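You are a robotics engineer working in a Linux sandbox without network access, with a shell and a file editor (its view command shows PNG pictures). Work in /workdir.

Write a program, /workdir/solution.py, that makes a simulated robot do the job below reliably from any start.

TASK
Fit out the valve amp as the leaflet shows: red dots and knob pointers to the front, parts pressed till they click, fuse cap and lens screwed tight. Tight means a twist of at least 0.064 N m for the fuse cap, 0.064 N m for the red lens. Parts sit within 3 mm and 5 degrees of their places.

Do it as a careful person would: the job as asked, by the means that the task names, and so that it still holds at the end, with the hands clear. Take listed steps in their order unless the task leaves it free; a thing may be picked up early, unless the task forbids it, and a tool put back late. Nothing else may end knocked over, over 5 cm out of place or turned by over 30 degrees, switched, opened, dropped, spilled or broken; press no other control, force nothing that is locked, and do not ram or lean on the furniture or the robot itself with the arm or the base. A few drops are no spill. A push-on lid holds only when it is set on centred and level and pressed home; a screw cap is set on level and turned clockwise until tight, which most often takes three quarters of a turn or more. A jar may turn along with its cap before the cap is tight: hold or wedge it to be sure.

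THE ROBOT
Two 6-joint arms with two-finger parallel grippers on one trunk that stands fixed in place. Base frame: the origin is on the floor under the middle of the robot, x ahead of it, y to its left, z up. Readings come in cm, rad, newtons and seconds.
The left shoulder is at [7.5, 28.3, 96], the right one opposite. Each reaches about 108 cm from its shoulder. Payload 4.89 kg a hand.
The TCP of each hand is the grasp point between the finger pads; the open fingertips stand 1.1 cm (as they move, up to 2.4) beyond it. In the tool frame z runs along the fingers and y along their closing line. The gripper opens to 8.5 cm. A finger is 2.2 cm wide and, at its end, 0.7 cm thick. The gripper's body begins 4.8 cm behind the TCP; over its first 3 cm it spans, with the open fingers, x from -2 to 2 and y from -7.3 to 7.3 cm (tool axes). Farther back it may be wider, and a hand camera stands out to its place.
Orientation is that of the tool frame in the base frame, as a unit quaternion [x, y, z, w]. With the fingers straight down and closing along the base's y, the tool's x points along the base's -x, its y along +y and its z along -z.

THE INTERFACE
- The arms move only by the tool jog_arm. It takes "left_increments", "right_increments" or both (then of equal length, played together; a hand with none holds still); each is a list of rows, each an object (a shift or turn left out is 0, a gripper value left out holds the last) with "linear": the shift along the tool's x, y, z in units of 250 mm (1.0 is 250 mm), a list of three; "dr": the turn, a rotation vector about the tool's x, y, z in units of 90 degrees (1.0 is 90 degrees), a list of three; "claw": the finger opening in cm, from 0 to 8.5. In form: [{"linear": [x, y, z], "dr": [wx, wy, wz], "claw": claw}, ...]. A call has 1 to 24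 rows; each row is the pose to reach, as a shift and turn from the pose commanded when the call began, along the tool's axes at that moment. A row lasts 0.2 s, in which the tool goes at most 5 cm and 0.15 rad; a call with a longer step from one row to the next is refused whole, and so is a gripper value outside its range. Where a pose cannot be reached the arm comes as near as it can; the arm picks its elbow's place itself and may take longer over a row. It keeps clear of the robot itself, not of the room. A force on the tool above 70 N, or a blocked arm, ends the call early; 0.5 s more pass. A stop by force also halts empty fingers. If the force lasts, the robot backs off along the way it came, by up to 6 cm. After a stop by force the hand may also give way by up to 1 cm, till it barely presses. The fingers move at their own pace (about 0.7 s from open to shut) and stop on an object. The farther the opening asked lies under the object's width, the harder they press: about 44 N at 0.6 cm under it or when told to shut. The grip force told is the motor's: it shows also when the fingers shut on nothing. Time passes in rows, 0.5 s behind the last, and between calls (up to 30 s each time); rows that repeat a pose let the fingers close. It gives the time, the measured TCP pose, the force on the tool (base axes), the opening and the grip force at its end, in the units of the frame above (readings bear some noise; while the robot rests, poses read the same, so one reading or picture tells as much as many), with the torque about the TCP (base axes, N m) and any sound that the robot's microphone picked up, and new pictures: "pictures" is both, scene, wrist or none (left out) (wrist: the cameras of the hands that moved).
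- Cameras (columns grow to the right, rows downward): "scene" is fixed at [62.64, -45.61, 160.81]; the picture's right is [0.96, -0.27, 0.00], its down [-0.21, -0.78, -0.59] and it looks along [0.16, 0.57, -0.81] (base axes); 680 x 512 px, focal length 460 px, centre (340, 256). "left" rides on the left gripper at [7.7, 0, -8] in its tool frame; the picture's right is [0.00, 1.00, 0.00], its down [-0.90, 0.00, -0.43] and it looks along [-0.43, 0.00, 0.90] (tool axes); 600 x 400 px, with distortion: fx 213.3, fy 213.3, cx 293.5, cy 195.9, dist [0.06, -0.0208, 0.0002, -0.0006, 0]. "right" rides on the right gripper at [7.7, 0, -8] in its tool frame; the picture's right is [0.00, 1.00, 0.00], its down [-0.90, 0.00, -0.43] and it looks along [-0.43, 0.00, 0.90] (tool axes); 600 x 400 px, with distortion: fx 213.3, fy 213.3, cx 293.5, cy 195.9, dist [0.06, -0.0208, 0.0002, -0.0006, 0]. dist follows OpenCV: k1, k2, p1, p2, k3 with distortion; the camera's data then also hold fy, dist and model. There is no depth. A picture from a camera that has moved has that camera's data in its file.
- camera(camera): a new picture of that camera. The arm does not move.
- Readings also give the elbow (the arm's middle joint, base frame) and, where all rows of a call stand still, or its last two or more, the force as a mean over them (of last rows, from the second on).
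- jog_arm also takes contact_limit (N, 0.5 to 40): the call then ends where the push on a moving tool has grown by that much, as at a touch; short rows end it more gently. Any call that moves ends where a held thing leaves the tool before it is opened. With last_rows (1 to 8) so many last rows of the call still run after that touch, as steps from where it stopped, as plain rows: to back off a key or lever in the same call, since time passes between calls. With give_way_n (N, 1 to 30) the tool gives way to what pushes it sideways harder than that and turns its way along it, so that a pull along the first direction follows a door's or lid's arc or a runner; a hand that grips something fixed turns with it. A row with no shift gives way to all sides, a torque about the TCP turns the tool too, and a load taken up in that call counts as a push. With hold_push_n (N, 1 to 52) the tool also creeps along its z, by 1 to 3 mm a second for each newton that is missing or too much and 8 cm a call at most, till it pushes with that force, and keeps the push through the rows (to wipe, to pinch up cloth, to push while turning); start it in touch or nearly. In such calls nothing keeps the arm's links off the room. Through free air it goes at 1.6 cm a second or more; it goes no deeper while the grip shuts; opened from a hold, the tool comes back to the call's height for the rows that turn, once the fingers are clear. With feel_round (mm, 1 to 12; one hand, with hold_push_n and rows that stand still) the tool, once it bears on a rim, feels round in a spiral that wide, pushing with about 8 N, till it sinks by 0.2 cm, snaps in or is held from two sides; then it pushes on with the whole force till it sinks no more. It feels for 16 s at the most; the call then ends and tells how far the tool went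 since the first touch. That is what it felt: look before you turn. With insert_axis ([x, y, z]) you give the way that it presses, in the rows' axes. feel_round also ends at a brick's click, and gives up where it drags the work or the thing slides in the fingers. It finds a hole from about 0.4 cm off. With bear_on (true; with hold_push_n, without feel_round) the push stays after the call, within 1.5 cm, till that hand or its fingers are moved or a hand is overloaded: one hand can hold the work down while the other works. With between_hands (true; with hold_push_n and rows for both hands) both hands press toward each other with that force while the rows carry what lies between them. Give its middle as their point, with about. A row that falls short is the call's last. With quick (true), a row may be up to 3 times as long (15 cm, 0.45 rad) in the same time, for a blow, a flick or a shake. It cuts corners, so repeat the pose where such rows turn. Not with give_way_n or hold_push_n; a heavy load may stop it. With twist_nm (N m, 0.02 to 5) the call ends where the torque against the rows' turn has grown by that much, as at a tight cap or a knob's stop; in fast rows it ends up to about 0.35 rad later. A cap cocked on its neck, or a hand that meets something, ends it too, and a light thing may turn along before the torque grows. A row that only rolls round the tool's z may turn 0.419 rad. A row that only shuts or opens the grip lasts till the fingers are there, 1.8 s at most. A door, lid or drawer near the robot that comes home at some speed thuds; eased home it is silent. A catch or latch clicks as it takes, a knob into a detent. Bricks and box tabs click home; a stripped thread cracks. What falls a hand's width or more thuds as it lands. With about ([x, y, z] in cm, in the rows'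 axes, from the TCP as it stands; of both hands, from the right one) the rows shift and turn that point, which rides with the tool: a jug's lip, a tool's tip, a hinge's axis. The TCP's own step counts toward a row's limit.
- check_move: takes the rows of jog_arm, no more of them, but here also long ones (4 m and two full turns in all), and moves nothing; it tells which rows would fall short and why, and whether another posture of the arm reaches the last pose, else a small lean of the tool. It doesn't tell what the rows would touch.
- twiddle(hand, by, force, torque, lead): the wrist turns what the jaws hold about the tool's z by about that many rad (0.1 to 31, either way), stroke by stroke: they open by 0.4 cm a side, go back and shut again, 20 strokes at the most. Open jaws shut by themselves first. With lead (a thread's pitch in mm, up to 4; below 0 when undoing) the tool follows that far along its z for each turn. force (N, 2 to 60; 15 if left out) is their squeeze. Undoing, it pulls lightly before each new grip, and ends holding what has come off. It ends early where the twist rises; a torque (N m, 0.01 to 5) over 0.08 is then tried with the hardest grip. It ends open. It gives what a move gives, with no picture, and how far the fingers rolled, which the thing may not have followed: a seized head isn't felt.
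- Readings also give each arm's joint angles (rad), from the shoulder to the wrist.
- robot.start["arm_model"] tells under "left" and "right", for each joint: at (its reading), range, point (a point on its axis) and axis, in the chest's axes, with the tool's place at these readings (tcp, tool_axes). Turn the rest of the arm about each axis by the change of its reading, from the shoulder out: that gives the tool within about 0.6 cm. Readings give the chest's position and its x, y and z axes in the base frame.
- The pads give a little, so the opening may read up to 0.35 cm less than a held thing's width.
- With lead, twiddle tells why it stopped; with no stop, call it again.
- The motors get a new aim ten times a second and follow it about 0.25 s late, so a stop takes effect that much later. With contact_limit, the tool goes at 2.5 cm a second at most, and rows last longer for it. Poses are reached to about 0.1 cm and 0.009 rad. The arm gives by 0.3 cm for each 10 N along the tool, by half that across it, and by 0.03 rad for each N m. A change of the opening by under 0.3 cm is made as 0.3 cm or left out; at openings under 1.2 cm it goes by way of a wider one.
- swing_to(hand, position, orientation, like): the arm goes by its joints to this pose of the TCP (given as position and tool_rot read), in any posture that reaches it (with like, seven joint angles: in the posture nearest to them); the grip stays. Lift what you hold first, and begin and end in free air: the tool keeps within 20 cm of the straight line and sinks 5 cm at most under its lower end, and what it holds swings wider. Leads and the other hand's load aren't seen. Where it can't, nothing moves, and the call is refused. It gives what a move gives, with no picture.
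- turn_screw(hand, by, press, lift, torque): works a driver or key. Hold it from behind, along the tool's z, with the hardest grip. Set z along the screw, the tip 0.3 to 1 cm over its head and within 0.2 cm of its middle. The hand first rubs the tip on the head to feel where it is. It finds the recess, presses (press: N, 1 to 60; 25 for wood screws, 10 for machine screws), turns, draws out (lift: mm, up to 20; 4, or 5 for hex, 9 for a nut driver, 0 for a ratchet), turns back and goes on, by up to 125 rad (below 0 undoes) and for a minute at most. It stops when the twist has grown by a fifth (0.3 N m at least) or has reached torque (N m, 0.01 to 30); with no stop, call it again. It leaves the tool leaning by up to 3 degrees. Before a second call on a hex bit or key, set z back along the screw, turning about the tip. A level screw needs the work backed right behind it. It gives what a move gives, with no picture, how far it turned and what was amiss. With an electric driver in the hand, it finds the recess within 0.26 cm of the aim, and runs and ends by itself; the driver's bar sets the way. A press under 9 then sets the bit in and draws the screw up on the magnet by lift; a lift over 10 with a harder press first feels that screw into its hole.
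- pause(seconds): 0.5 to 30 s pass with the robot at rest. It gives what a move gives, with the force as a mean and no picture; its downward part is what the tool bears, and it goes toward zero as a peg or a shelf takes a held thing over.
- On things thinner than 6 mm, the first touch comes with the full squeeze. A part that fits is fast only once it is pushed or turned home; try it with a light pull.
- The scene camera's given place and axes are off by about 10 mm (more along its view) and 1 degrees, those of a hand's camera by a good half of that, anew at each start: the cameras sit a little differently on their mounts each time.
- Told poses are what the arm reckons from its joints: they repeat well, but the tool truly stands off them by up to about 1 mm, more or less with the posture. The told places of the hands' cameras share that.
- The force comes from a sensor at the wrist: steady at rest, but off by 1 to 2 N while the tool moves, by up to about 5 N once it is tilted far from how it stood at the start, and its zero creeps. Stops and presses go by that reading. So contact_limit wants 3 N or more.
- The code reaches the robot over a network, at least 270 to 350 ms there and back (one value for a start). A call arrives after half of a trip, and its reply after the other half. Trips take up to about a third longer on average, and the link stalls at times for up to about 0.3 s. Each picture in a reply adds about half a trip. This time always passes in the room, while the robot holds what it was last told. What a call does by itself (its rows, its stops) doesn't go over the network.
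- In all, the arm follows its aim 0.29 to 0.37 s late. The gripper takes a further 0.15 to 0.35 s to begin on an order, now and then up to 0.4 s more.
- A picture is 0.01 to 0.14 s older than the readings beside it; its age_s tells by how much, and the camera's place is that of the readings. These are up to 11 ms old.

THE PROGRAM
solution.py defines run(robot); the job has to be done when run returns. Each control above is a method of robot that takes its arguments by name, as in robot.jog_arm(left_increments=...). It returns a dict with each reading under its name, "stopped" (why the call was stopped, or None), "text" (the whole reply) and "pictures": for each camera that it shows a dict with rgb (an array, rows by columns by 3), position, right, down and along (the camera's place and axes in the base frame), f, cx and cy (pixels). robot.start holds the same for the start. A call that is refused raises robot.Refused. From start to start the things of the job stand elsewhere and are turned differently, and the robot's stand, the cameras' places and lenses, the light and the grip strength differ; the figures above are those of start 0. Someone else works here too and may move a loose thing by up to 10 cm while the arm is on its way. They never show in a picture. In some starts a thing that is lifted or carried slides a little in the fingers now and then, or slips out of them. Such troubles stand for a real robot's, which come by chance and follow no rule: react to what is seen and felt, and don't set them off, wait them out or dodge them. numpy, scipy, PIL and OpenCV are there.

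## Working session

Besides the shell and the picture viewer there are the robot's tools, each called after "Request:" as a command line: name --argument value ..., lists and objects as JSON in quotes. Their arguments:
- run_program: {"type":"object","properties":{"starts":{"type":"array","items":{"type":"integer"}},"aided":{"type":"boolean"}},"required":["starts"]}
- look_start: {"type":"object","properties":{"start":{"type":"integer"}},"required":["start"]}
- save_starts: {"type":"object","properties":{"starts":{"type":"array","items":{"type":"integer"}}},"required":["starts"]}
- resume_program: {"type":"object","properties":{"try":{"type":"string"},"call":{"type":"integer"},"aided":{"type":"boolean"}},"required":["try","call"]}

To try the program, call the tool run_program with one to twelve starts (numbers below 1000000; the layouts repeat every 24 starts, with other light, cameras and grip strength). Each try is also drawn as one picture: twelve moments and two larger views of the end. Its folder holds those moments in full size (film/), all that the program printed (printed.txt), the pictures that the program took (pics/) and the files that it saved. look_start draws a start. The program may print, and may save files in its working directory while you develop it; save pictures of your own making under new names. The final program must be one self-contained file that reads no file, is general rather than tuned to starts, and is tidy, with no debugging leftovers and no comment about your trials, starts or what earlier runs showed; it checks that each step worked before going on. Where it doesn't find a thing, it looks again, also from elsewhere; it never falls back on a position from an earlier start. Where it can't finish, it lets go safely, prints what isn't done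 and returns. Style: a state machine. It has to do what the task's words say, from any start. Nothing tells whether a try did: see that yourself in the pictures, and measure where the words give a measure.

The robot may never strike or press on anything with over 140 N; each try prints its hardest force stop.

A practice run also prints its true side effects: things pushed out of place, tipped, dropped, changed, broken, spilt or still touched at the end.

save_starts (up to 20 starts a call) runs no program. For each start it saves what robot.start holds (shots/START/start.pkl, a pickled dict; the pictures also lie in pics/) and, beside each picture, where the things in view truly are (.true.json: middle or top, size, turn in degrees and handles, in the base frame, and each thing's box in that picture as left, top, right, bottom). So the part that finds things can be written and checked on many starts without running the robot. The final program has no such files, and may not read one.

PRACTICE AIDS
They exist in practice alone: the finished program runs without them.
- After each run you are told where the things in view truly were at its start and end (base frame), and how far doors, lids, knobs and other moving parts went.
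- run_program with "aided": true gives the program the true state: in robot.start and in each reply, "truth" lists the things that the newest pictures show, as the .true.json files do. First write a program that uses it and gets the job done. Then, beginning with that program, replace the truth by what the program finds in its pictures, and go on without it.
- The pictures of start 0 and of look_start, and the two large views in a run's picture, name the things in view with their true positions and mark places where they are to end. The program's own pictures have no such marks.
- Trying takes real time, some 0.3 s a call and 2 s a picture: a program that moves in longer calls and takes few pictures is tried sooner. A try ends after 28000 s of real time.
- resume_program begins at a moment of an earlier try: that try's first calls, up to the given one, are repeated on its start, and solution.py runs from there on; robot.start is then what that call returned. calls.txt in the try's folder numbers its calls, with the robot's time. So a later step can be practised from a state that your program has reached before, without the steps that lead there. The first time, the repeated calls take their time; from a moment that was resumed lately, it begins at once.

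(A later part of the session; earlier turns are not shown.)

```bash
cd /workdir && sed -n 1,75p src/c_vision.py; sed -n 250,414p src/c_vision.py
```

```text
# ---------------------------------------------------------------- pictures

USUAL_ERROR = np.array([0.5, 0.5, 1.0] + [0.012] * 3 + [0.12] * 3)


@dataclass
class Camera:
    """A camera's error of place, and how it sees the tray's grey.

    The error is a shift and a rotation vector in its own axes, then its arm's offset in the base's axes."""
    error: np.ndarray = field(default_factory=lambda: np.zeros(9))
    grey: np.ndarray = field(default_factory=lambda: np.full(3, 120.0))

    @property
    def arm_offset(self):
        return shift(*self.error[6:])

    def corrected(self, told):
        return self.arm_offset @ told @ shift(*self.error[:3]) @ spin(self.error[3:6])


@lru_cache(None)
def pixel_rays(lens, width, height):
    """Unit rays, in the camera's axes, through every second pixel."""
    pixels = np.stack(np.meshgrid(np.arange(0, width, 2.0), np.arange(0, height, 2.0)), -1)
    return lens_rays(lens, pixels.reshape(-1, 2)).astype(np.float32)


def lens_rays(lens, pixels):
    f, cx, cy, *distortion = lens
    matrix = np.array([[f, 0, cx], [0, f, cy], [0, 0, 1]])
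    flat = cv2.undistortPoints(np.reshape(pixels, (-1, 1, 2)), matrix, np.array(distortion))[:, 0]
    return unit(np.c_[flat, np.ones(len(flat))])


class View:
    """One picture with the place it was taken from; `screens` are the robot's solids in it."""

    def __init__(self, picture, camera, screens, tool=None):
        self.rgb, self.camera, self.screens, self.tool = picture["rgb"], camera, screens, tool
        self.told = aimed(picture["position"], picture["along"], picture["right"])
        self.lens = (picture["f"], picture["cx"], picture["cy"], *picture.get("dist", np.zeros(5)))
        self.size, self.maps = np.array(self.rgb.shape[1::-1]), {}
        self.relocate()

    def relocate(self):
        self.pose = self.camera.corrected(self.told)
        self.eye = origin(self.pose)

    def project(self, points):
        """Pixels of points; those behind the camera or far out of the picture get -99."""
        f, cx, cy, k1, k2, p1, p2, _ = (float(value) for value in self.lens)
        local = (points - self.eye.astype(points.dtype)) @ self.pose[:3, :3].astype(points.dtype)
        depth = np.maximum(local[..., 2], 1e-3)
        x, y = local[..., 0] / depth, local[..., 1] / depth
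        r2 = x * x + y * y
        scale = 1 + k1 * r2 + k2 * r2 * r2 + 2 * p1 * y + 2 * p2 * x
        pixels = np.stack([cx + f * (x * scale + p2 * r2), cy + f * (y * scale + p1 * r2)], -1)
        pixels[r2 > 3] = -99
        return pixels

    def on_level(self, pixels, height):
        rays = lens_rays(self.lens, pixels) @ self.pose[:3, :3].T
        return self.eye + rays * ((height - self.eye[2]) / np.minimum(rays[:, 2:], -1e-3))

    def depth_of(self, solids):
        """The distance to the nearest of these solids and the robot's, for every second pixel."""
        rays = pixel_rays(self.lens, *self.size) @ self.pose[:3, :3].T.astype(np.float32)
        depth = np.full(len(rays), 999, np.float32)
        for solid in [*solids, *self.screens]:
            way = origin(solid.pose) - self.eye
            cone = np.sqrt(max(dot(way, way) - dot(solid.half, solid.half), 0))
            hit = np.flatnonzero(rays @ way.astype(np.float32) > (cone or -np.inf))
    return np.median(colours, 0) if len(colours) > 50 else Camera().grey


# ---------------------------------------------------------------- fitting shapes to pictures

class Evidence:
    """A view's edges and colours, for judging where a part may be among the known solids."""

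    def __init__(self, view, solids):
        self.view, self.depth = view, view.depth_of(solids)

    def shows(self, points, pixels=None):
        pixels = self.view.project(points) if pixels is None else pixels
        return sample(self.depth, pixels / 2, cv2.INTER_NEAREST) > length(points - self.view.eye) - 0.3

    def weigh(self, kind, poses, blur, stride):
        """For each pose: the edge evidence and its weight, the colour evidence and its weight."""
        view = self.view
        points, stretch, facing, paints = kind.samples(poses, view.eye, stride)
        pixels = view.project(points)
        seen = facing & self.shows(points, pixels)
        sums = np.zeros((4, len(poses)), np.float32)
        for paint in set(paints):
            these = paints == paint
            found = view.read("edge" if paint in EDGES else paint, blur, pixels[:, these])
            if paint in EDGES:
                x, y = np.moveaxis(view.project(points[:, these] + 0.1 * stretch[:, these]) - pixels[:, these], -1, 0)
                square = x * x + y * y + 1e-9
                found = np.clip((found[..., 0] * (y * y - x * x) - found[..., 1] * 2 * x * y) / square, -0.5, 1)
                weight, row = np.minimum(10 * np.sqrt(square), 30) * seen[:, these], 0
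            else:
                way = view.eye.astype(np.float32) - points[:, these]
                area = np.maximum(dot(way, stretch[:, these]), 0) * view.lens[0] / dot(way, way)
                weight, row = area * seen[:, these], 2
            if paint == "no edge":
                sums[0] -= 1.5 * (np.maximum(found - 0.1, 0) * weight).sum(1)
            else:
                sums[row:row + 2] += (found * weight).sum(1), weight.sum(1)
        return sums


def judge(kind, poses, evidence, blur=0, stride=1):
    """How well the pictures bear out each pose, from about 0 for nothing there to 1."""
    sums = np.zeros((4, len(poses)))
    middles = place(poses, [kind.height / 2 * UP])[:, 0]
    for one in evidence:
        pixels = one.view.project(middles)
        margin = one.view.lens[0] * kind.height / 2 / length(middles - one.view.eye)[:, None]
        inside = np.flatnonzero(((pixels > -margin) & (pixels < one.view.size + margin) & (pixels != -99)).all(1))
        for first in range(0, len(inside), 1500):
            these = inside[first:first + 1500]
            sums[:, these] += stride * one.weigh(kind, poses[these], blur, stride)
    outline, face = 2 * kind.height + 4 * kind.radius, kind.height * kind.radius
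    return kind.gain * (0.7 * sums[0] / (sums[1] + 4 * outline) + 0.3 * sums[2] / (sums[3] + 4 * face))


def climb(merit, starts, spread, rounds=5, tries=40):
    """Improve each row of `starts` by a shrinking random search; gives the rows and their merits."""
    best = centre = np.array(starts, float)
    rows = np.arange(len(best))
    for _ in range(rounds):
        trials = centre[:, None] + RANDOM.normal(size=(len(best), tries, best.shape[1])) * spread
        trials[:, 0], trials[:, 1] = best, centre
        merits = merit(trials.reshape(-1, best.shape[1])).reshape(-1, tries)
        order = np.argsort(-merits)
        best, centre = trials[rows, order[:, 0]], trials[rows[:, None], order[:, :max(tries // 8, 2)]].mean(1)
        spread = 0.62 * np.asarray(spread)
    return best, merits.max(1)


def find_mark(kind, pose, evidence):
    """The angle from the pose's x axis to the part's dot or pointer, and how clearly that shows."""
    degrees = np.arange(-180, 180)
    total, weights = np.zeros(len(degrees)), np.full(len(degrees), 0.15 * len(kind.mark))
    for (radius, height), one in product(kind.mark, evidence):
        view, ring = one.view, place(pose, radius * outward(degrees) + height * UP)
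        normals = axis_of(pose, "z") if height == kind.height else outward(degrees) @ pose[:3, :3].T
        red, green, _ = (sample(view.rgb.astype(np.float32), view.project(ring)) / view.camera.grey).T
        signal = -0.5 * np.log(green + 0.05) if kind is KNOB else np.maximum(red - 1.6 * green, -0.12)
        signal = gaussian_filter(signal, np.degrees(0.05 / radius), mode="wrap")
        beside = int(np.degrees((0.25 if kind is KNOB else 0.55) / radius))
        way = view.eye - ring
        weight = np.clip(dot(unit(way), normals) - 0.15, 0, 0.5) * 2 * one.shows(ring) * 15 / length(way)
        total += weight * (signal - np.maximum(np.roll(signal, beside), np.roll(signal, -beside)))
        weights += weight
    profile = total / weights
    peak = np.clip(profile - 0.4 * profile.max(), 0, None) * (np.abs(wrap(degrees - degrees[profile.argmax()])) < 30)
    return heading(peak @ outward(degrees)), profile.max()


def surface_points(view, solid, reach):
    """What the view shows of the solid, and of the robot within `reach` of it: pixels and their points."""
    depth = cv2.erode(view.depth_of([solid]), np.ones((3, 3)))
    close = cv2.resize(depth, None, fx=2, fy=2, interpolation=cv2.INTER_NEAREST) < 40
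    pixels = np.argwhere(close)[:, ::-1].astype(float)
    rays = lens_rays(view.lens, pixels) @ view.pose[:3, :3].T
    points = view.eye + rays * sample(depth, pixels / 2, cv2.INTER_NEAREST)[:, None]
    near = solid.distance(points) < reach
    return pixels[near], points[near]


def centre_line(view, part):
    """The shift from the tool's middle to where the picture has the line between the held part's two sides."""
    pixels, points = surface_points(view, part.solid, 1.5)
    side = axis_of(view.tool, "y")
    across = dot(points - origin(view.tool), side)
    upright = np.maximum(view.edges[..., 0], 0)
    from_mark = place(inverse(part.pose), points)[:, 2] - part.kind.mark[2][1]
    strength = sample(upright, pixels) * (np.abs(across) > 0.65 * part.kind.radius) * np.exp(-(from_mark / 1.5) ** 2)
    offsets = np.arange(-0.2, 0.2, 0.01)
    mirrored = points + 2 * (offsets[:, None] - across)[..., None] * side
    profile = sample(upright, view.project(mirrored)) @ strength
    peak = np.clip(profile - (0.7 * profile.max() + 0.3 * profile.min()), 0, None) ** 2
    return side * (peak @ offsets) / peak.sum()


def find_slip(kind, held, before, now):
    """The pose in the tool's frame of a part that was gripped at `held`, from the hand's views then and now.

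    It is looked for tipped, lower down and farther out of the fingers; None means that it has stayed in place."""
    pixels, points = surface_points(before, kind.solid.moved(before.tool @ held), 0.2)
    own = np.flatnonzero(np.min([solid.distance(points) for solid in before.screens], 0) > 0.15)
    own = own[::max(len(own) // 3000, 2)]
    pattern, points = sample(before.texture, pixels[own]), place(inverse(before.tool), points[own])
    evidence = Evidence(now, [])

    def slips(rows):
        return shift(*rows[:, :3].T) @ shift(z=1.2) @ turn("y", rows[:, 3]) @ shift(z=-1.2)

    def merit(rows):
        moved = place(now.tool @ slips(rows), points)
        found = sample(now.texture, now.project(moved)) * evidence.shows(moved)[..., None]
        alike = (pattern * found).sum((1, 2)) / np.sqrt((pattern ** 2).sum() * (found ** 2).sum((1, 2)) + 1e-6)
        doubt = np.log1p((rows[:, 3] / 4) ** 2 + (rows[:, 1] / 0.1) ** 2)
        return 0.8 * alike + judge(kind, now.tool @ slips(rows) @ held, [evidence]) - 0.02 * doubt

    ways = [0] + [np.arctan2(-view.tool[2, 0], -view.tool[2, 2]) for view in (before, now)]
    starts = [np.zeros(4)]
    for least in np.arange(0, 2.1, 0.5):
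        tilts = np.arange(-18, 19, 6 if least else 1.5)
        far, way, tilt = grid(least + np.arange(5) / 10, np.linspace(min(ways), max(ways), 9), tilts)
        rows = np.unique(vectors(far * np.sin(way), 0, far * np.cos(way), tilt).round(1), axis=0)
        starts.append(rows[in_batches(merit, rows, 60).argmax()])
    rows, merits = climb(lambda rows: in_batches(merit, rows, 60), starts, [0.05, 0.03, 0.06, 1], 4)
    best = rows[merits.argmax()] * [1, 0, 1, 1]
    poses = slips(np.array([0 * best, best])) @ held
    bias = max(np.diff(judge(kind, before.tool @ poses, [Evidence(before, [])]))[0], 0)
    moved = length(np.subtract(*place(poses, kind.balls[:, :3]))).mean()
    if (kind is CAGE and moved > 0.18) or (moved > 0.3 and merits.max() > merits[0] + 0.07 + bias):
        return poses[1]


def bore_shows(kind, pose, evidence):
    """Above 0 if the pictures show the bore where this pose has it, below 0 if they show none there."""
    height, radius = kind.bore
    ring = outward(np.arange(0, 360, 45))
    rings = place(pose, np.r_[radius / 2 * ring, (radius + kind.radius) / 2 * ring] + height * UP)
    total, weights = 0.0, 0.1
    for one in evidence:
        way = one.view.eye - rings.mean(0)
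        weight = max(dot(unit(way), axis_of(pose, "z")) * (1 if height else -1) - 0.3, 0) * 20 / length(way)
        weight *= one.shows(rings).all()
        inner, outer = np.median(sample(one.view.tones, one.view.project(rings))[:, 0].reshape(2, -1), 1)
        total, weights = total + weight * (outer - inner - 0.2), weights + weight
    return total / weights
```

```bash
cd /workdir && ls && wc -l src/*.py && cat build.sh && cat dev/sub.py && ls runs | tail -20
```

```text
build.sh
dev
log.txt
pics
runs
shots
solution.py
src
start0
tools_list.py
v
   274 src/a_geometry.py
   289 src/b_models.py
   414 src/c_vision.py
   348 src/d_bench.py
   250 src/e_motion.py
   216 src/f_planning.py
   609 src/g_fitter.py
  2400 total
#!/bin/sh
# ./build.sh -> final file; ./build.sh dev [extra.py] -> with logging hooks
cd /workdir; cat src/[a-z]*.py > solution.py
[ "$1" = dev ] && cat dev/hooks.py $2 >> solution.py
python -c "import solution" && wc -l solution.py
def sub(f,a,b,n=1):
    s=open(f).read(); assert s.count(a)>=1,(f,a); assert n==0 or s.count(a)==n,(f,a,s.count(a)); open(f,'w').write(s.replace(a,b))
A,B,C,D,E,F,G=['/workdir/src/'+x+'.py' for x in('a_geometry','b_models','c_vision','d_bench','e_motion','f_planning','g_fitter')]
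H='/workdir/dev/hooks.py'
035_start176
035_start177
035_start178
035_start195
036_start180
036_start181
036_start182
036_start183
036_start184
036_start185
036_start186
036_start187
037_start188
037_start189
037_start190
037_start191
037_start192
037_start193
037_start194
037_start203
```

```bash
cd /workdir && sed -n 1,420p src/g_fitter.py
```

```text
# ---------------------------------------------------------------- the job

# A look is a point on the bench, the way from it to the camera (both in the amp's frame) and the distance.
DOT_LOOKS = [((0, 4, 0), (-0.5, 0.1, 1), 24), ((0, 4, 0), (-0.3, 0.55, 1), 20), ((0, 4, 0), (-0.45, -0.35, 1), 20),
             ((0, -2, 0), (-0.2, 0, 1), 18), ((0, 7, 0), (-0.7, 0, 1), 18)]
DOT_ROLLS = (0, -75, 75, 40, -40)
BENCH_LOOKS = [((0, 30, -4), (-0.8, -0.1, 1), 27), ((2, 30, -4), (0, 0, 1), 28), ((2, 44, -5), (-0.1, -0.2, 1), 27),
               ((-4, 44, -5), (-0.6, 0, 1), 27), ((-14, 28, -5), (-0.3, 0, 1), 27),
               ((0, -26, -4), (-0.8, 0.1, 1), 27), ((0, -26, -4), (0, 0, 1), 28), ((12, -26, -5), (-0.3, 0.2, 1), 27),
               ((12, -34, -5), (-0.3, -0.5, 1), 27), ((-6, -40, -5), (-0.3, -0.2, 1), 27)]
SETBACKS_PER_PART, CLEAR_MARK, TIGHT = 14, 0.08, 0.064


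@dataclass
class Strokes:
    """The hand's strokes at a screwed part: from the roll `first` to `last` about the tool's pose `centre`.

    `surplus` adds up by how much the twist was above TIGHT at each small step since the last free stroke."""
    centre: np.ndarray
    first: float
    last: float
    surplus: float = 0.0

    def at(self, roll):
        return self.centre @ turn("z", roll)

    def roll(self, tool):
        return heading(axis_of(inverse(self.centre) @ tool, "x"))

    def follow(self, stroke, tool, force):
        """Move the centre towards the thread's axis by how a stroke of so many degrees pulled the tool aside."""
        if stroke > 30:
            self.surplus = 0.0
            pull = (origin(tool) - origin(self.centre) + 0.01 * force) * [1, 1, 0]
            self.centre = shift(*0.25 * (pull - np.cross(UP, pull) / np.tan(np.radians(stroke / 2)))) @ self.centre


class Fitter:
    """The state machine: each state is a method that does one step, checks it and returns the next state."""

    def __init__(self, robot):
        self.bench = Bench()
        self.rig, self.planner = Rig(robot, self.bench), Planner(self.bench)
        self.jobs = [(kind, seat) for kind in ORDER for seat in kind.seats]
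        self.start_views = [self.rig.view(name, picture) for name, picture in robot.start["pictures"].items()]
        self.views, self.wrong_amps, self.mistaken, self.marks = [], [], [], []
        self.hand = self.part = self.plan = self.last_seen = self.sightings = self.as_gripped = self.strokes = None
        self.setbacks = self.searches = self.moves = self.turned = 0
        self.amp_found = False

    def run(self):
        state = self.find_amp
        while state:
            try:
                state = state()
            except Setback as setback:
                print(f"{state.__name__}: {setback}")
                self.setbacks, self.moves = self.setbacks + 1, 0
                self.planner.boldness = 0.7 * min(self.setbacks, 5)
                state = self.recover if self.setbacks < SETBACKS_PER_PART else self.give_up

    @property
    def seat(self):
        return self.bench.seat(*self.jobs[0])

    @property
    def held(self):
        """The held part in the base frame."""
        held = self.rig.held[self.hand]
        return replace(held, pose=self.rig.tool(self.hand) @ held.pose)

    def nearest_hand(self, point):
        return min(self.planner.hands, key=lambda hand: length(point - shoulder(hand)))

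    def look_at_bench(self, hand, point, way, distance, roll=0):
        amp = self.bench.amp
        return self.rig.look(hand, place(amp, [point])[0], amp[:3, :3] @ way, distance,
                             axis_of(amp @ turn("z", 180 + roll), "x"))

    # ------------------------------------------------------------ states: finding things

    def find_amp(self):
        """Find the amp, and calibrate both hands' cameras on its red dots."""
        bench, sightings, hands = self.bench, [], []
        bench.amp = guess_amp(self.start_views, self.wrong_amps)
        if bench.amp is None:
            return self.give_up
        for hand in sorted(SIDE, key=lambda hand: length(origin(bench.amp) - shoulder(hand))):
            found, cameras = [], [self.rig.cameras[name] for name in hands + [hand]]
            for (point, way, distance), roll in zip(DOT_LOOKS, DOT_ROLLS):
                view = len(found) < 3 and self.look_at_bench(
                    hand, point, np.multiply(way, [1, SIDE[hand], 1]), distance, roll * SIDE[hand])
                dots, pixels = match_dots(view, bench.amp, bench.solids(), 4.5) if view else ([], [])
                if len(dots) >= 5:
                    found.append((view, dots, pixels))
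                    bench.amp = adjust(bench.amp, sightings + found, cameras)
            if len(found) >= 2:
                sightings, hands = sightings + found, hands + [hand]
        if not hands:
            self.wrong_amps.append(bench.amp)
            self.start_views = [self.rig.view("scene"), *self.start_views]
            raise Setback("the amp is not where it seemed to be")
        self.planner.hands, self.sightings, self.amp_found = hands, sightings, True
        return self.survey

    def survey(self):
        """Look over the whole bench, each time from somewhat different places."""
        bench, views = self.bench, []
        looks = [(self.nearest_hand(place(bench.amp, [point])[0]), point, way, distance)
                 for point, way, distance in BENCH_LOOKS + ([] if self.sightings else DOT_LOOKS[1:4])]
        for hand, point, way, distance in sorted(looks, key=lambda look: look[0] in self.rig.parked):
            other = min(self.searches, 1) * RANDOM.normal(size=(2, 3)) * [1, 1, 0]
            views.append(self.look_at_bench(hand, point + 5 * other[0], way + 0.3 * other[1], distance))
        self.views, self.last_seen = [view for view in views if view], None
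        if self.sightings:
            self.views += [view for view, _, _ in self.sightings]
            self.calibrate()
        if not bench.leaflet:
            bench.find_leaflet(self.views)
        return self.take_stock

    def calibrate(self):
        """Refine the amp's pose and the cameras' places and colours by the first survey's pictures."""
        bench, cameras = self.bench, [self.rig.cameras[hand] for hand in self.planner.hands]
        for reach in (1.8, 0.6):
            sightings = [(view, *match_dots(view, bench.amp, bench.solids(), reach)) for view in self.views]
            bench.amp = adjust(bench.amp, [one for one in sightings if len(one[1]) >= 3], cameras)
            for view in self.views:
                view.relocate()
        for camera in cameras:
            camera.grey = tray_grey([view for view in self.views if view.camera is camera], bench.amp, bench.solids())
        self.sightings = None

    def look_around(self):
        """Look, from several sides, around the place where a part was last seen."""
        middle = place(inverse(self.bench.amp), [self.last_seen])[0] * [1, 1, 0] + [0, 0, FOAM]
        hand, ways = self.nearest_hand(self.last_seen), outward(np.array([180, 100, 260, 0]) + RANDOM.uniform(-30, 30))
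        views = [self.look_at_bench(hand, middle + 3 * way, 0.45 * way + UP, 24) for way in ways]
        self.views = [view for view in views if view]
        return self.take_stock

    def take_stock(self):
        """Find every part that is still to be fitted, and look closely at the doubtful ones."""
        bench, mistakes = self.bench, len(self.mistaken)
        while True:
            doubtful = [part for kind in PLAINEST_FIRST for part in self.gather(kind)]
            if not any(map(bench.missing, ORDER)):
                bench.unseen = None
            mistaken = [part for part in sorted(doubtful, key=lambda part: part.middle[1]) if self.is_mistaken(part)]
            self.mistaken += mistaken
            if not mistaken or len(self.mistaken) > mistakes + 5:
                break
        if not any(map(bench.missing, ORDER)):
            if not bench.backdrop:
                bench.keep_backdrop(self.views)
            self.searches = 0
            return self.choose
        self.searches += 1
        if self.searches == 3:
            self.mistaken, bench.backdrop = [], []
        can_go_on = any(part.kind is self.jobs[0][0] for part in bench.loose)
        if self.searches <= (3 if can_go_on else 5):
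            return self.look_around if self.last_seen is not None and self.searches == 1 else self.survey
        if not can_go_on:
            print(f"can't find a {self.jobs[0][0].name}")
            return self.give_up
        bench.unseen, self.searches = None, 0
        return self.choose

    def gather(self, kind):
        """Note down the missing parts of a kind that the views show. Gives those that need a closer look."""
        bench, found, rival = self.bench, [], 0

        def is_new(part):
            return not any(map(part.overlaps, bench.loose + [other for other in self.mistaken if other.kind is kind]))

        if bench.missing(kind):
            bench.loose += list(filter(is_new, bench.in_holes(kind, self.views)))[:bench.missing(kind)]
        for part in filter(is_new, bench.search(kind, self.views, self.last_seen) if bench.missing(kind) else []):
            if not bench.missing(kind):
                rival = part.merit
                break
            found.append(bench.polish(part, self.views))
            bench.loose.append(found[-1])
        for view in self.views + [one.view for one in bench.backdrop]:
            view.maps.clear()
        return [part for part in found if part.merit - oddness(kind, part.spot) < max(PLAIN, rival + 0.06)]

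    def is_mistaken(self, part):
        with suppress(Setback):
            return not self.examine(self.nearest_hand(part.middle), part)

    def examine(self, hand, part):
        """Take close pictures of a part and fit it anew. Gives the pictures, or none if the part isn't there."""
        kind, bench = part.kind, self.bench
        front = heading(shoulder(hand) - part.middle)
        if part.stance == LYING:
            along = heading(axis_of(part.pose, "z"))
            sides = [along + np.clip(wrap(front - along), -25, 25), front,
                     along + 180 + np.clip(wrap(front - along - 180), -25, 25)]
        else:
            front = heading(-axis_of(bench.amp, "x"))
            sides = [front - 40, front + 40]
        views, found = [], None
        for side in sides + [front - 90, front + 90, front]:
            way = (0.3 if side == front else 0.8) * outward(side) + UP
            views += filter(None, [self.rig.look(hand, part.middle, way, 13 + 0.8 * kind.height)])
            if len(views) >= len(sides):
                found = bench.best_fit(part, views)
                if found.merit < FAINT or found.lead > 0.05:
                    break
        if not views:
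            raise Setback(f"can't get a look at the {kind.name}")
        found = found or bench.best_fit(part, views)
        if found.merit < FAINT:
            bench.loose.remove(part)
            return []
        part.pose, part.spot, part.merit, part.marked = found.pose, found.spot, found.merit, False
        return views

    def read_mark(self, hand, part, views):
        """Find the dot or pointer of a standing part, going round it; if it doesn't show, it's on the far side."""
        front = heading(-axis_of(self.bench.amp, "x"))
        for side in (0, 100, -100, 160, -160, None):
            degrees, clarity = find_mark(part.kind, part.pose, self.bench.evidence(views, part))
            if clarity > (0.3 if part.kind is KNOB else 0.18) or side is None:
                break
            views += filter(None, [self.rig.look(hand, part.middle, outward(front + side) + UP, 16)])
        part.marked = clarity > CLEAR_MARK
        if not part.marked:
            degrees = heading(-unit(place(inverse(part.pose), [view.eye for view in views])).sum(0))
        part.pose = part.pose @ turn("z", degrees)

    # ------------------------------------------------------------ states: moving a part

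    def choose(self):
        """Choose a part of the kind that is next: one that is in the seat's way, else the easiest to pick up."""
        if not self.jobs:
            return self.finish
        parts = [part for part in self.bench.loose if part.kind is self.jobs[0][0]]
        if not parts:
            return self.survey
        parts = [part for part in parts if clearance(part.balls, [self.seat.solid]) < 0.5] or parts
        strains = {part: self.planner.strains(part, part) for part in parts}
        if self.part not in parts or self.setbacks:
            self.part = min(parts, key=lambda part: strains[part].min())
        direct = strains[self.part].min(2) + np.minimum(self.planner.at_seat(self.seat, self.part).min(2), 6)
        self.hand = self.planner.hands[direct.min(1).argmin()] if np.isfinite(direct.min()) else self.nearest_hand(
            self.part.middle)
        return self.inspect

    def inspect(self):
        """Look closely at the part and at what lies around it, and plan its move."""
        part = self.part
        if part.misses >= (3 if part.merit < PLAIN else 5):
            self.mistaken.append(part)
            self.lose(part)
            return self.survey
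        views = self.examine(self.hand, part)
        if not views:
            return self.lose(part)
        for other in self.bench.vanished(views):
            if other is not part and not self.examine(self.hand, other):
                return self.lose(other)
        if part.kind.mark and part.stance in (UPRIGHT, IN_HOLE):
            self.read_mark(self.hand, part, views)
        self.plan = self.planner.plan(part, self.seat)
        if np.isinf(self.plan.cost) or (part.misses % 3 == 2 and part.stance == LYING):
            self.plan = min(self.plan, self.planner.rescue(part), key=lambda plan: plan.cost)
        self.moves += 1
        if np.isinf(self.plan.cost) or self.moves > 8:
            part.misses += 1
            raise Setback(f"no way to move the {part.kind.name}")
        self.hand, self.views = self.plan.hand, views
        return self.pick

    def lose(self, part):
        """A part is not where it was: look for it."""
        print(f"the {part.kind.name} is no longer where it was")
        self.bench.loose = [other for other in self.bench.loose if other is not part]
        self.bench.unseen = FALLEN_CAGE_ZONE if part.kind is CAGE else CLUTTER_ZONE
        self.last_seen, self.searches = part.middle, 0
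        return self.look_around

    def pick(self):
        rig, hand, part, plan = self.rig, self.hand, self.part, self.plan
        tool = part.pose @ plan.grasp
        opening = self.planner.opening(plan.width, tool, part)
        part.misses += 1
        rig.travel(hand, tool @ shift(z=-BACK_OFF), opening)
        evidence = self.bench.evidence([rig.still_view(hand)], part)
        in_sight = evidence[0].shows(part.balls[:, :3]).mean() > 0.5
        if in_sight and part.misses == 1 and judge(part.kind, part.pose[None], evidence, 1.5)[0] < 0.05:
            raise Setback(f"the {part.kind.name} does not show at its place")
        reply = rig.slide(hand, tool, 0.5, contact_limit=7)
        short = length(origin(rig.tool(hand)) - origin(tool))
        if short < 0.35:
            if not reply["stopped"]:
                rig.settle(hand, tool)
            rig.grip(hand, max(plan.width - 0.8, 0))
            if self.holds_firmly():
                return self.lift
            rig.grip(hand, opening)
        rig.slide(hand, tool @ shift(z=-BACK_OFF))
        raise Setback(f"missed the {part.kind.name}" if short < 0.35 else f"touched something at the {part.kind.name}")

    def lift(self):
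        rig, hand, part = self.rig, self.hand, self.part
        rise = self.bench.rise(part, part)
        self.bench.loose.remove(part)
        rig.held[hand] = replace(part, pose=inverse(self.plan.grasp))
        self.as_gripped, self.marks = (rig.held[hand].pose, rig.view(hand)), []
        if self.may_be_on_thread():
            return self.resume_thread
        self.turned = 0
        rig.slide(hand, shift(z=rise) @ rig.tool(hand), 0.8)
        if rig.pinches(hand) and not self.holds_firmly():
            return self.put_back
        self.check_hold()
        return self.carry

    def may_be_on_thread(self):
        """Whether a screwed part, right over its seat, resists a light pull or has left the fingers."""
        rig, hand, held = self.rig, self.hand, self.held
        if held.kind not in SCREWED or length((held.middle - self.seat.middle)[:2]) > held.kind.radius:
            return False
        return rig.slide(hand, shift(z=0.8) @ rig.tool(hand), 0.1, contact_limit=5)["stopped"] or not rig.pinches(hand)

    def put_back(self):
        """The lifted part hangs by the fingertips: set it down where it came from."""
        print(f"the {self.part.kind.name} is about to slip out")
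        self.plan.target = self.part
        self.rig.lower(self.hand, self.height_over_target())
        return self.set_down

    def holds_firmly(self):
        gap = self.rig.readings[self.hand + "_finger_gap"]
        return 0.96 * self.plan.width - 0.3 < gap < 1.04 * self.plan.width + 0.4

    def check_hold(self):
        if not self.holds_firmly():
            raise Setback(f"the {self.held.kind.name} has slipped")

    def above_target(self):
        """The tool's pose that holds the part over its target."""
        target = self.plan.target
        return shift(z=self.bench.rise(target)) @ target.pose @ inverse(self.rig.held[self.hand].pose)

    def carry(self):
        self.rig.travel(self.hand, self.above_target())
        self.check_hold()
        return self.line_up

    def line_up(self):
        """See how the part sits in the fingers and where the amp is, and correct for both."""
        rig, hand, target = self.rig, self.hand, self.plan.target
        view = rig.still_view(hand)
        self.follow_slip(view)
        if target.spot is None and target.kind.mark:
            self.follow_mark(view)
        dots, pixels = match_dots(view, self.bench.amp, self.bench.solids() + [self.held.solid], 1.2)
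        if len(dots) >= 3:
            amp = adjust(self.bench.amp, [(view, dots, pixels)])
            if length(place(amp, dots) - place(self.bench.amp, dots)).mean() > 0.15:
                target.pose, self.bench.amp = amp @ inverse(self.bench.amp) @ target.pose, amp
        tool = target.pose @ inverse(rig.held[hand].pose)
        strain = self.planner.strain(hand, self.plan.width + 0.5, tool[None], self.bench.rise(target),
                                     self.bench.obstacles(), -0.1)
        if np.isinf(strain[0]):
            raise Setback(f"the {target.kind.name} does not sit right in the fingers")
        rig.slide(hand, self.above_target())
        rig.settle(hand, self.above_target())
        return self.enter

    def follow_slip(self, view):
        held = self.rig.held[self.hand]
        pose = None if held.kind in FEATURELESS else find_slip(held.kind, *self.as_gripped, view)
        if pose is not None:
            print(f"the {held.kind.name} has slid in the fingers")
            held.pose = pose

    def follow_mark(self, view):
        """Measure where the held part's mark points, and weigh that against what was measured before."""
        held, in_hand = self.held, self.rig.held[self.hand]
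        centred = shift(*0.7 * centre_line(view, held)) @ held.pose
        degrees, clarity = find_mark(held.kind, centred, [Evidence(view, [])])
        if clarity < CLEAR_MARK or abs(degrees) > 20:
            raise Setback(f"the mark on the {held.kind.name} does not show at its place")
        so_far = heading(axis_of(inverse(self.as_gripped[0]) @ in_hand.pose, "x"))
        self.marks = [first for first in self.marks[:1] if abs(first - so_far - degrees) < 4] + [so_far + degrees]
        off = np.mean(self.marks)
        in_hand.pose = in_hand.pose @ turn("z", off - np.clip(0.6 * off, -held.kind.haze, held.kind.haze) - so_far)

    def height_over_target(self):
        return self.held.pose[2, 3] - self.plan.target.pose[2, 3]

    def felt_at(self, height):
        """The part is felt to be this high over its target: it has slid in the fingers by the difference."""
        pose = shift(z=height - self.height_over_target()) @ self.held.pose
        self.rig.held[self.hand].pose = inverse(self.rig.tool(self.hand)) @ pose

    def enter(self):
        """Lower the part onto its target, feeling for the way in where it catches."""
        rig, hand, target = self.rig, self.hand, self.plan.target
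        kind, to_seat = target.kind, target.spot is None
        flat = not to_seat and target.stance != IN_HOLE
        near_enough = kind.lead_in if to_seat else min(1 + 0.3 * self.setbacks, 2.2) if flat else 0.55
        rig.clicked, free = False, rig.force(hand)
        if not rig.lower(hand, self.height_over_target() + 1.8)["stopped"]:
            raise Setback(f"the {kind.name} meets nothing at its place")
        self.check_hold()
        if to_seat and self.height_over_target() > 0.3:
            rig.press(hand, 11, self.height_over_target())
        if self.height_over_target() < -0.25:
            self.felt_at(0)
        elif self.height_over_target() > near_enough and not rig.clicked and not flat:
            if kind is not SHIELD and self.height_over_target() < 2.2 and rig.is_hemmed_in(hand):
                self.felt_at(near_enough / 2)
```

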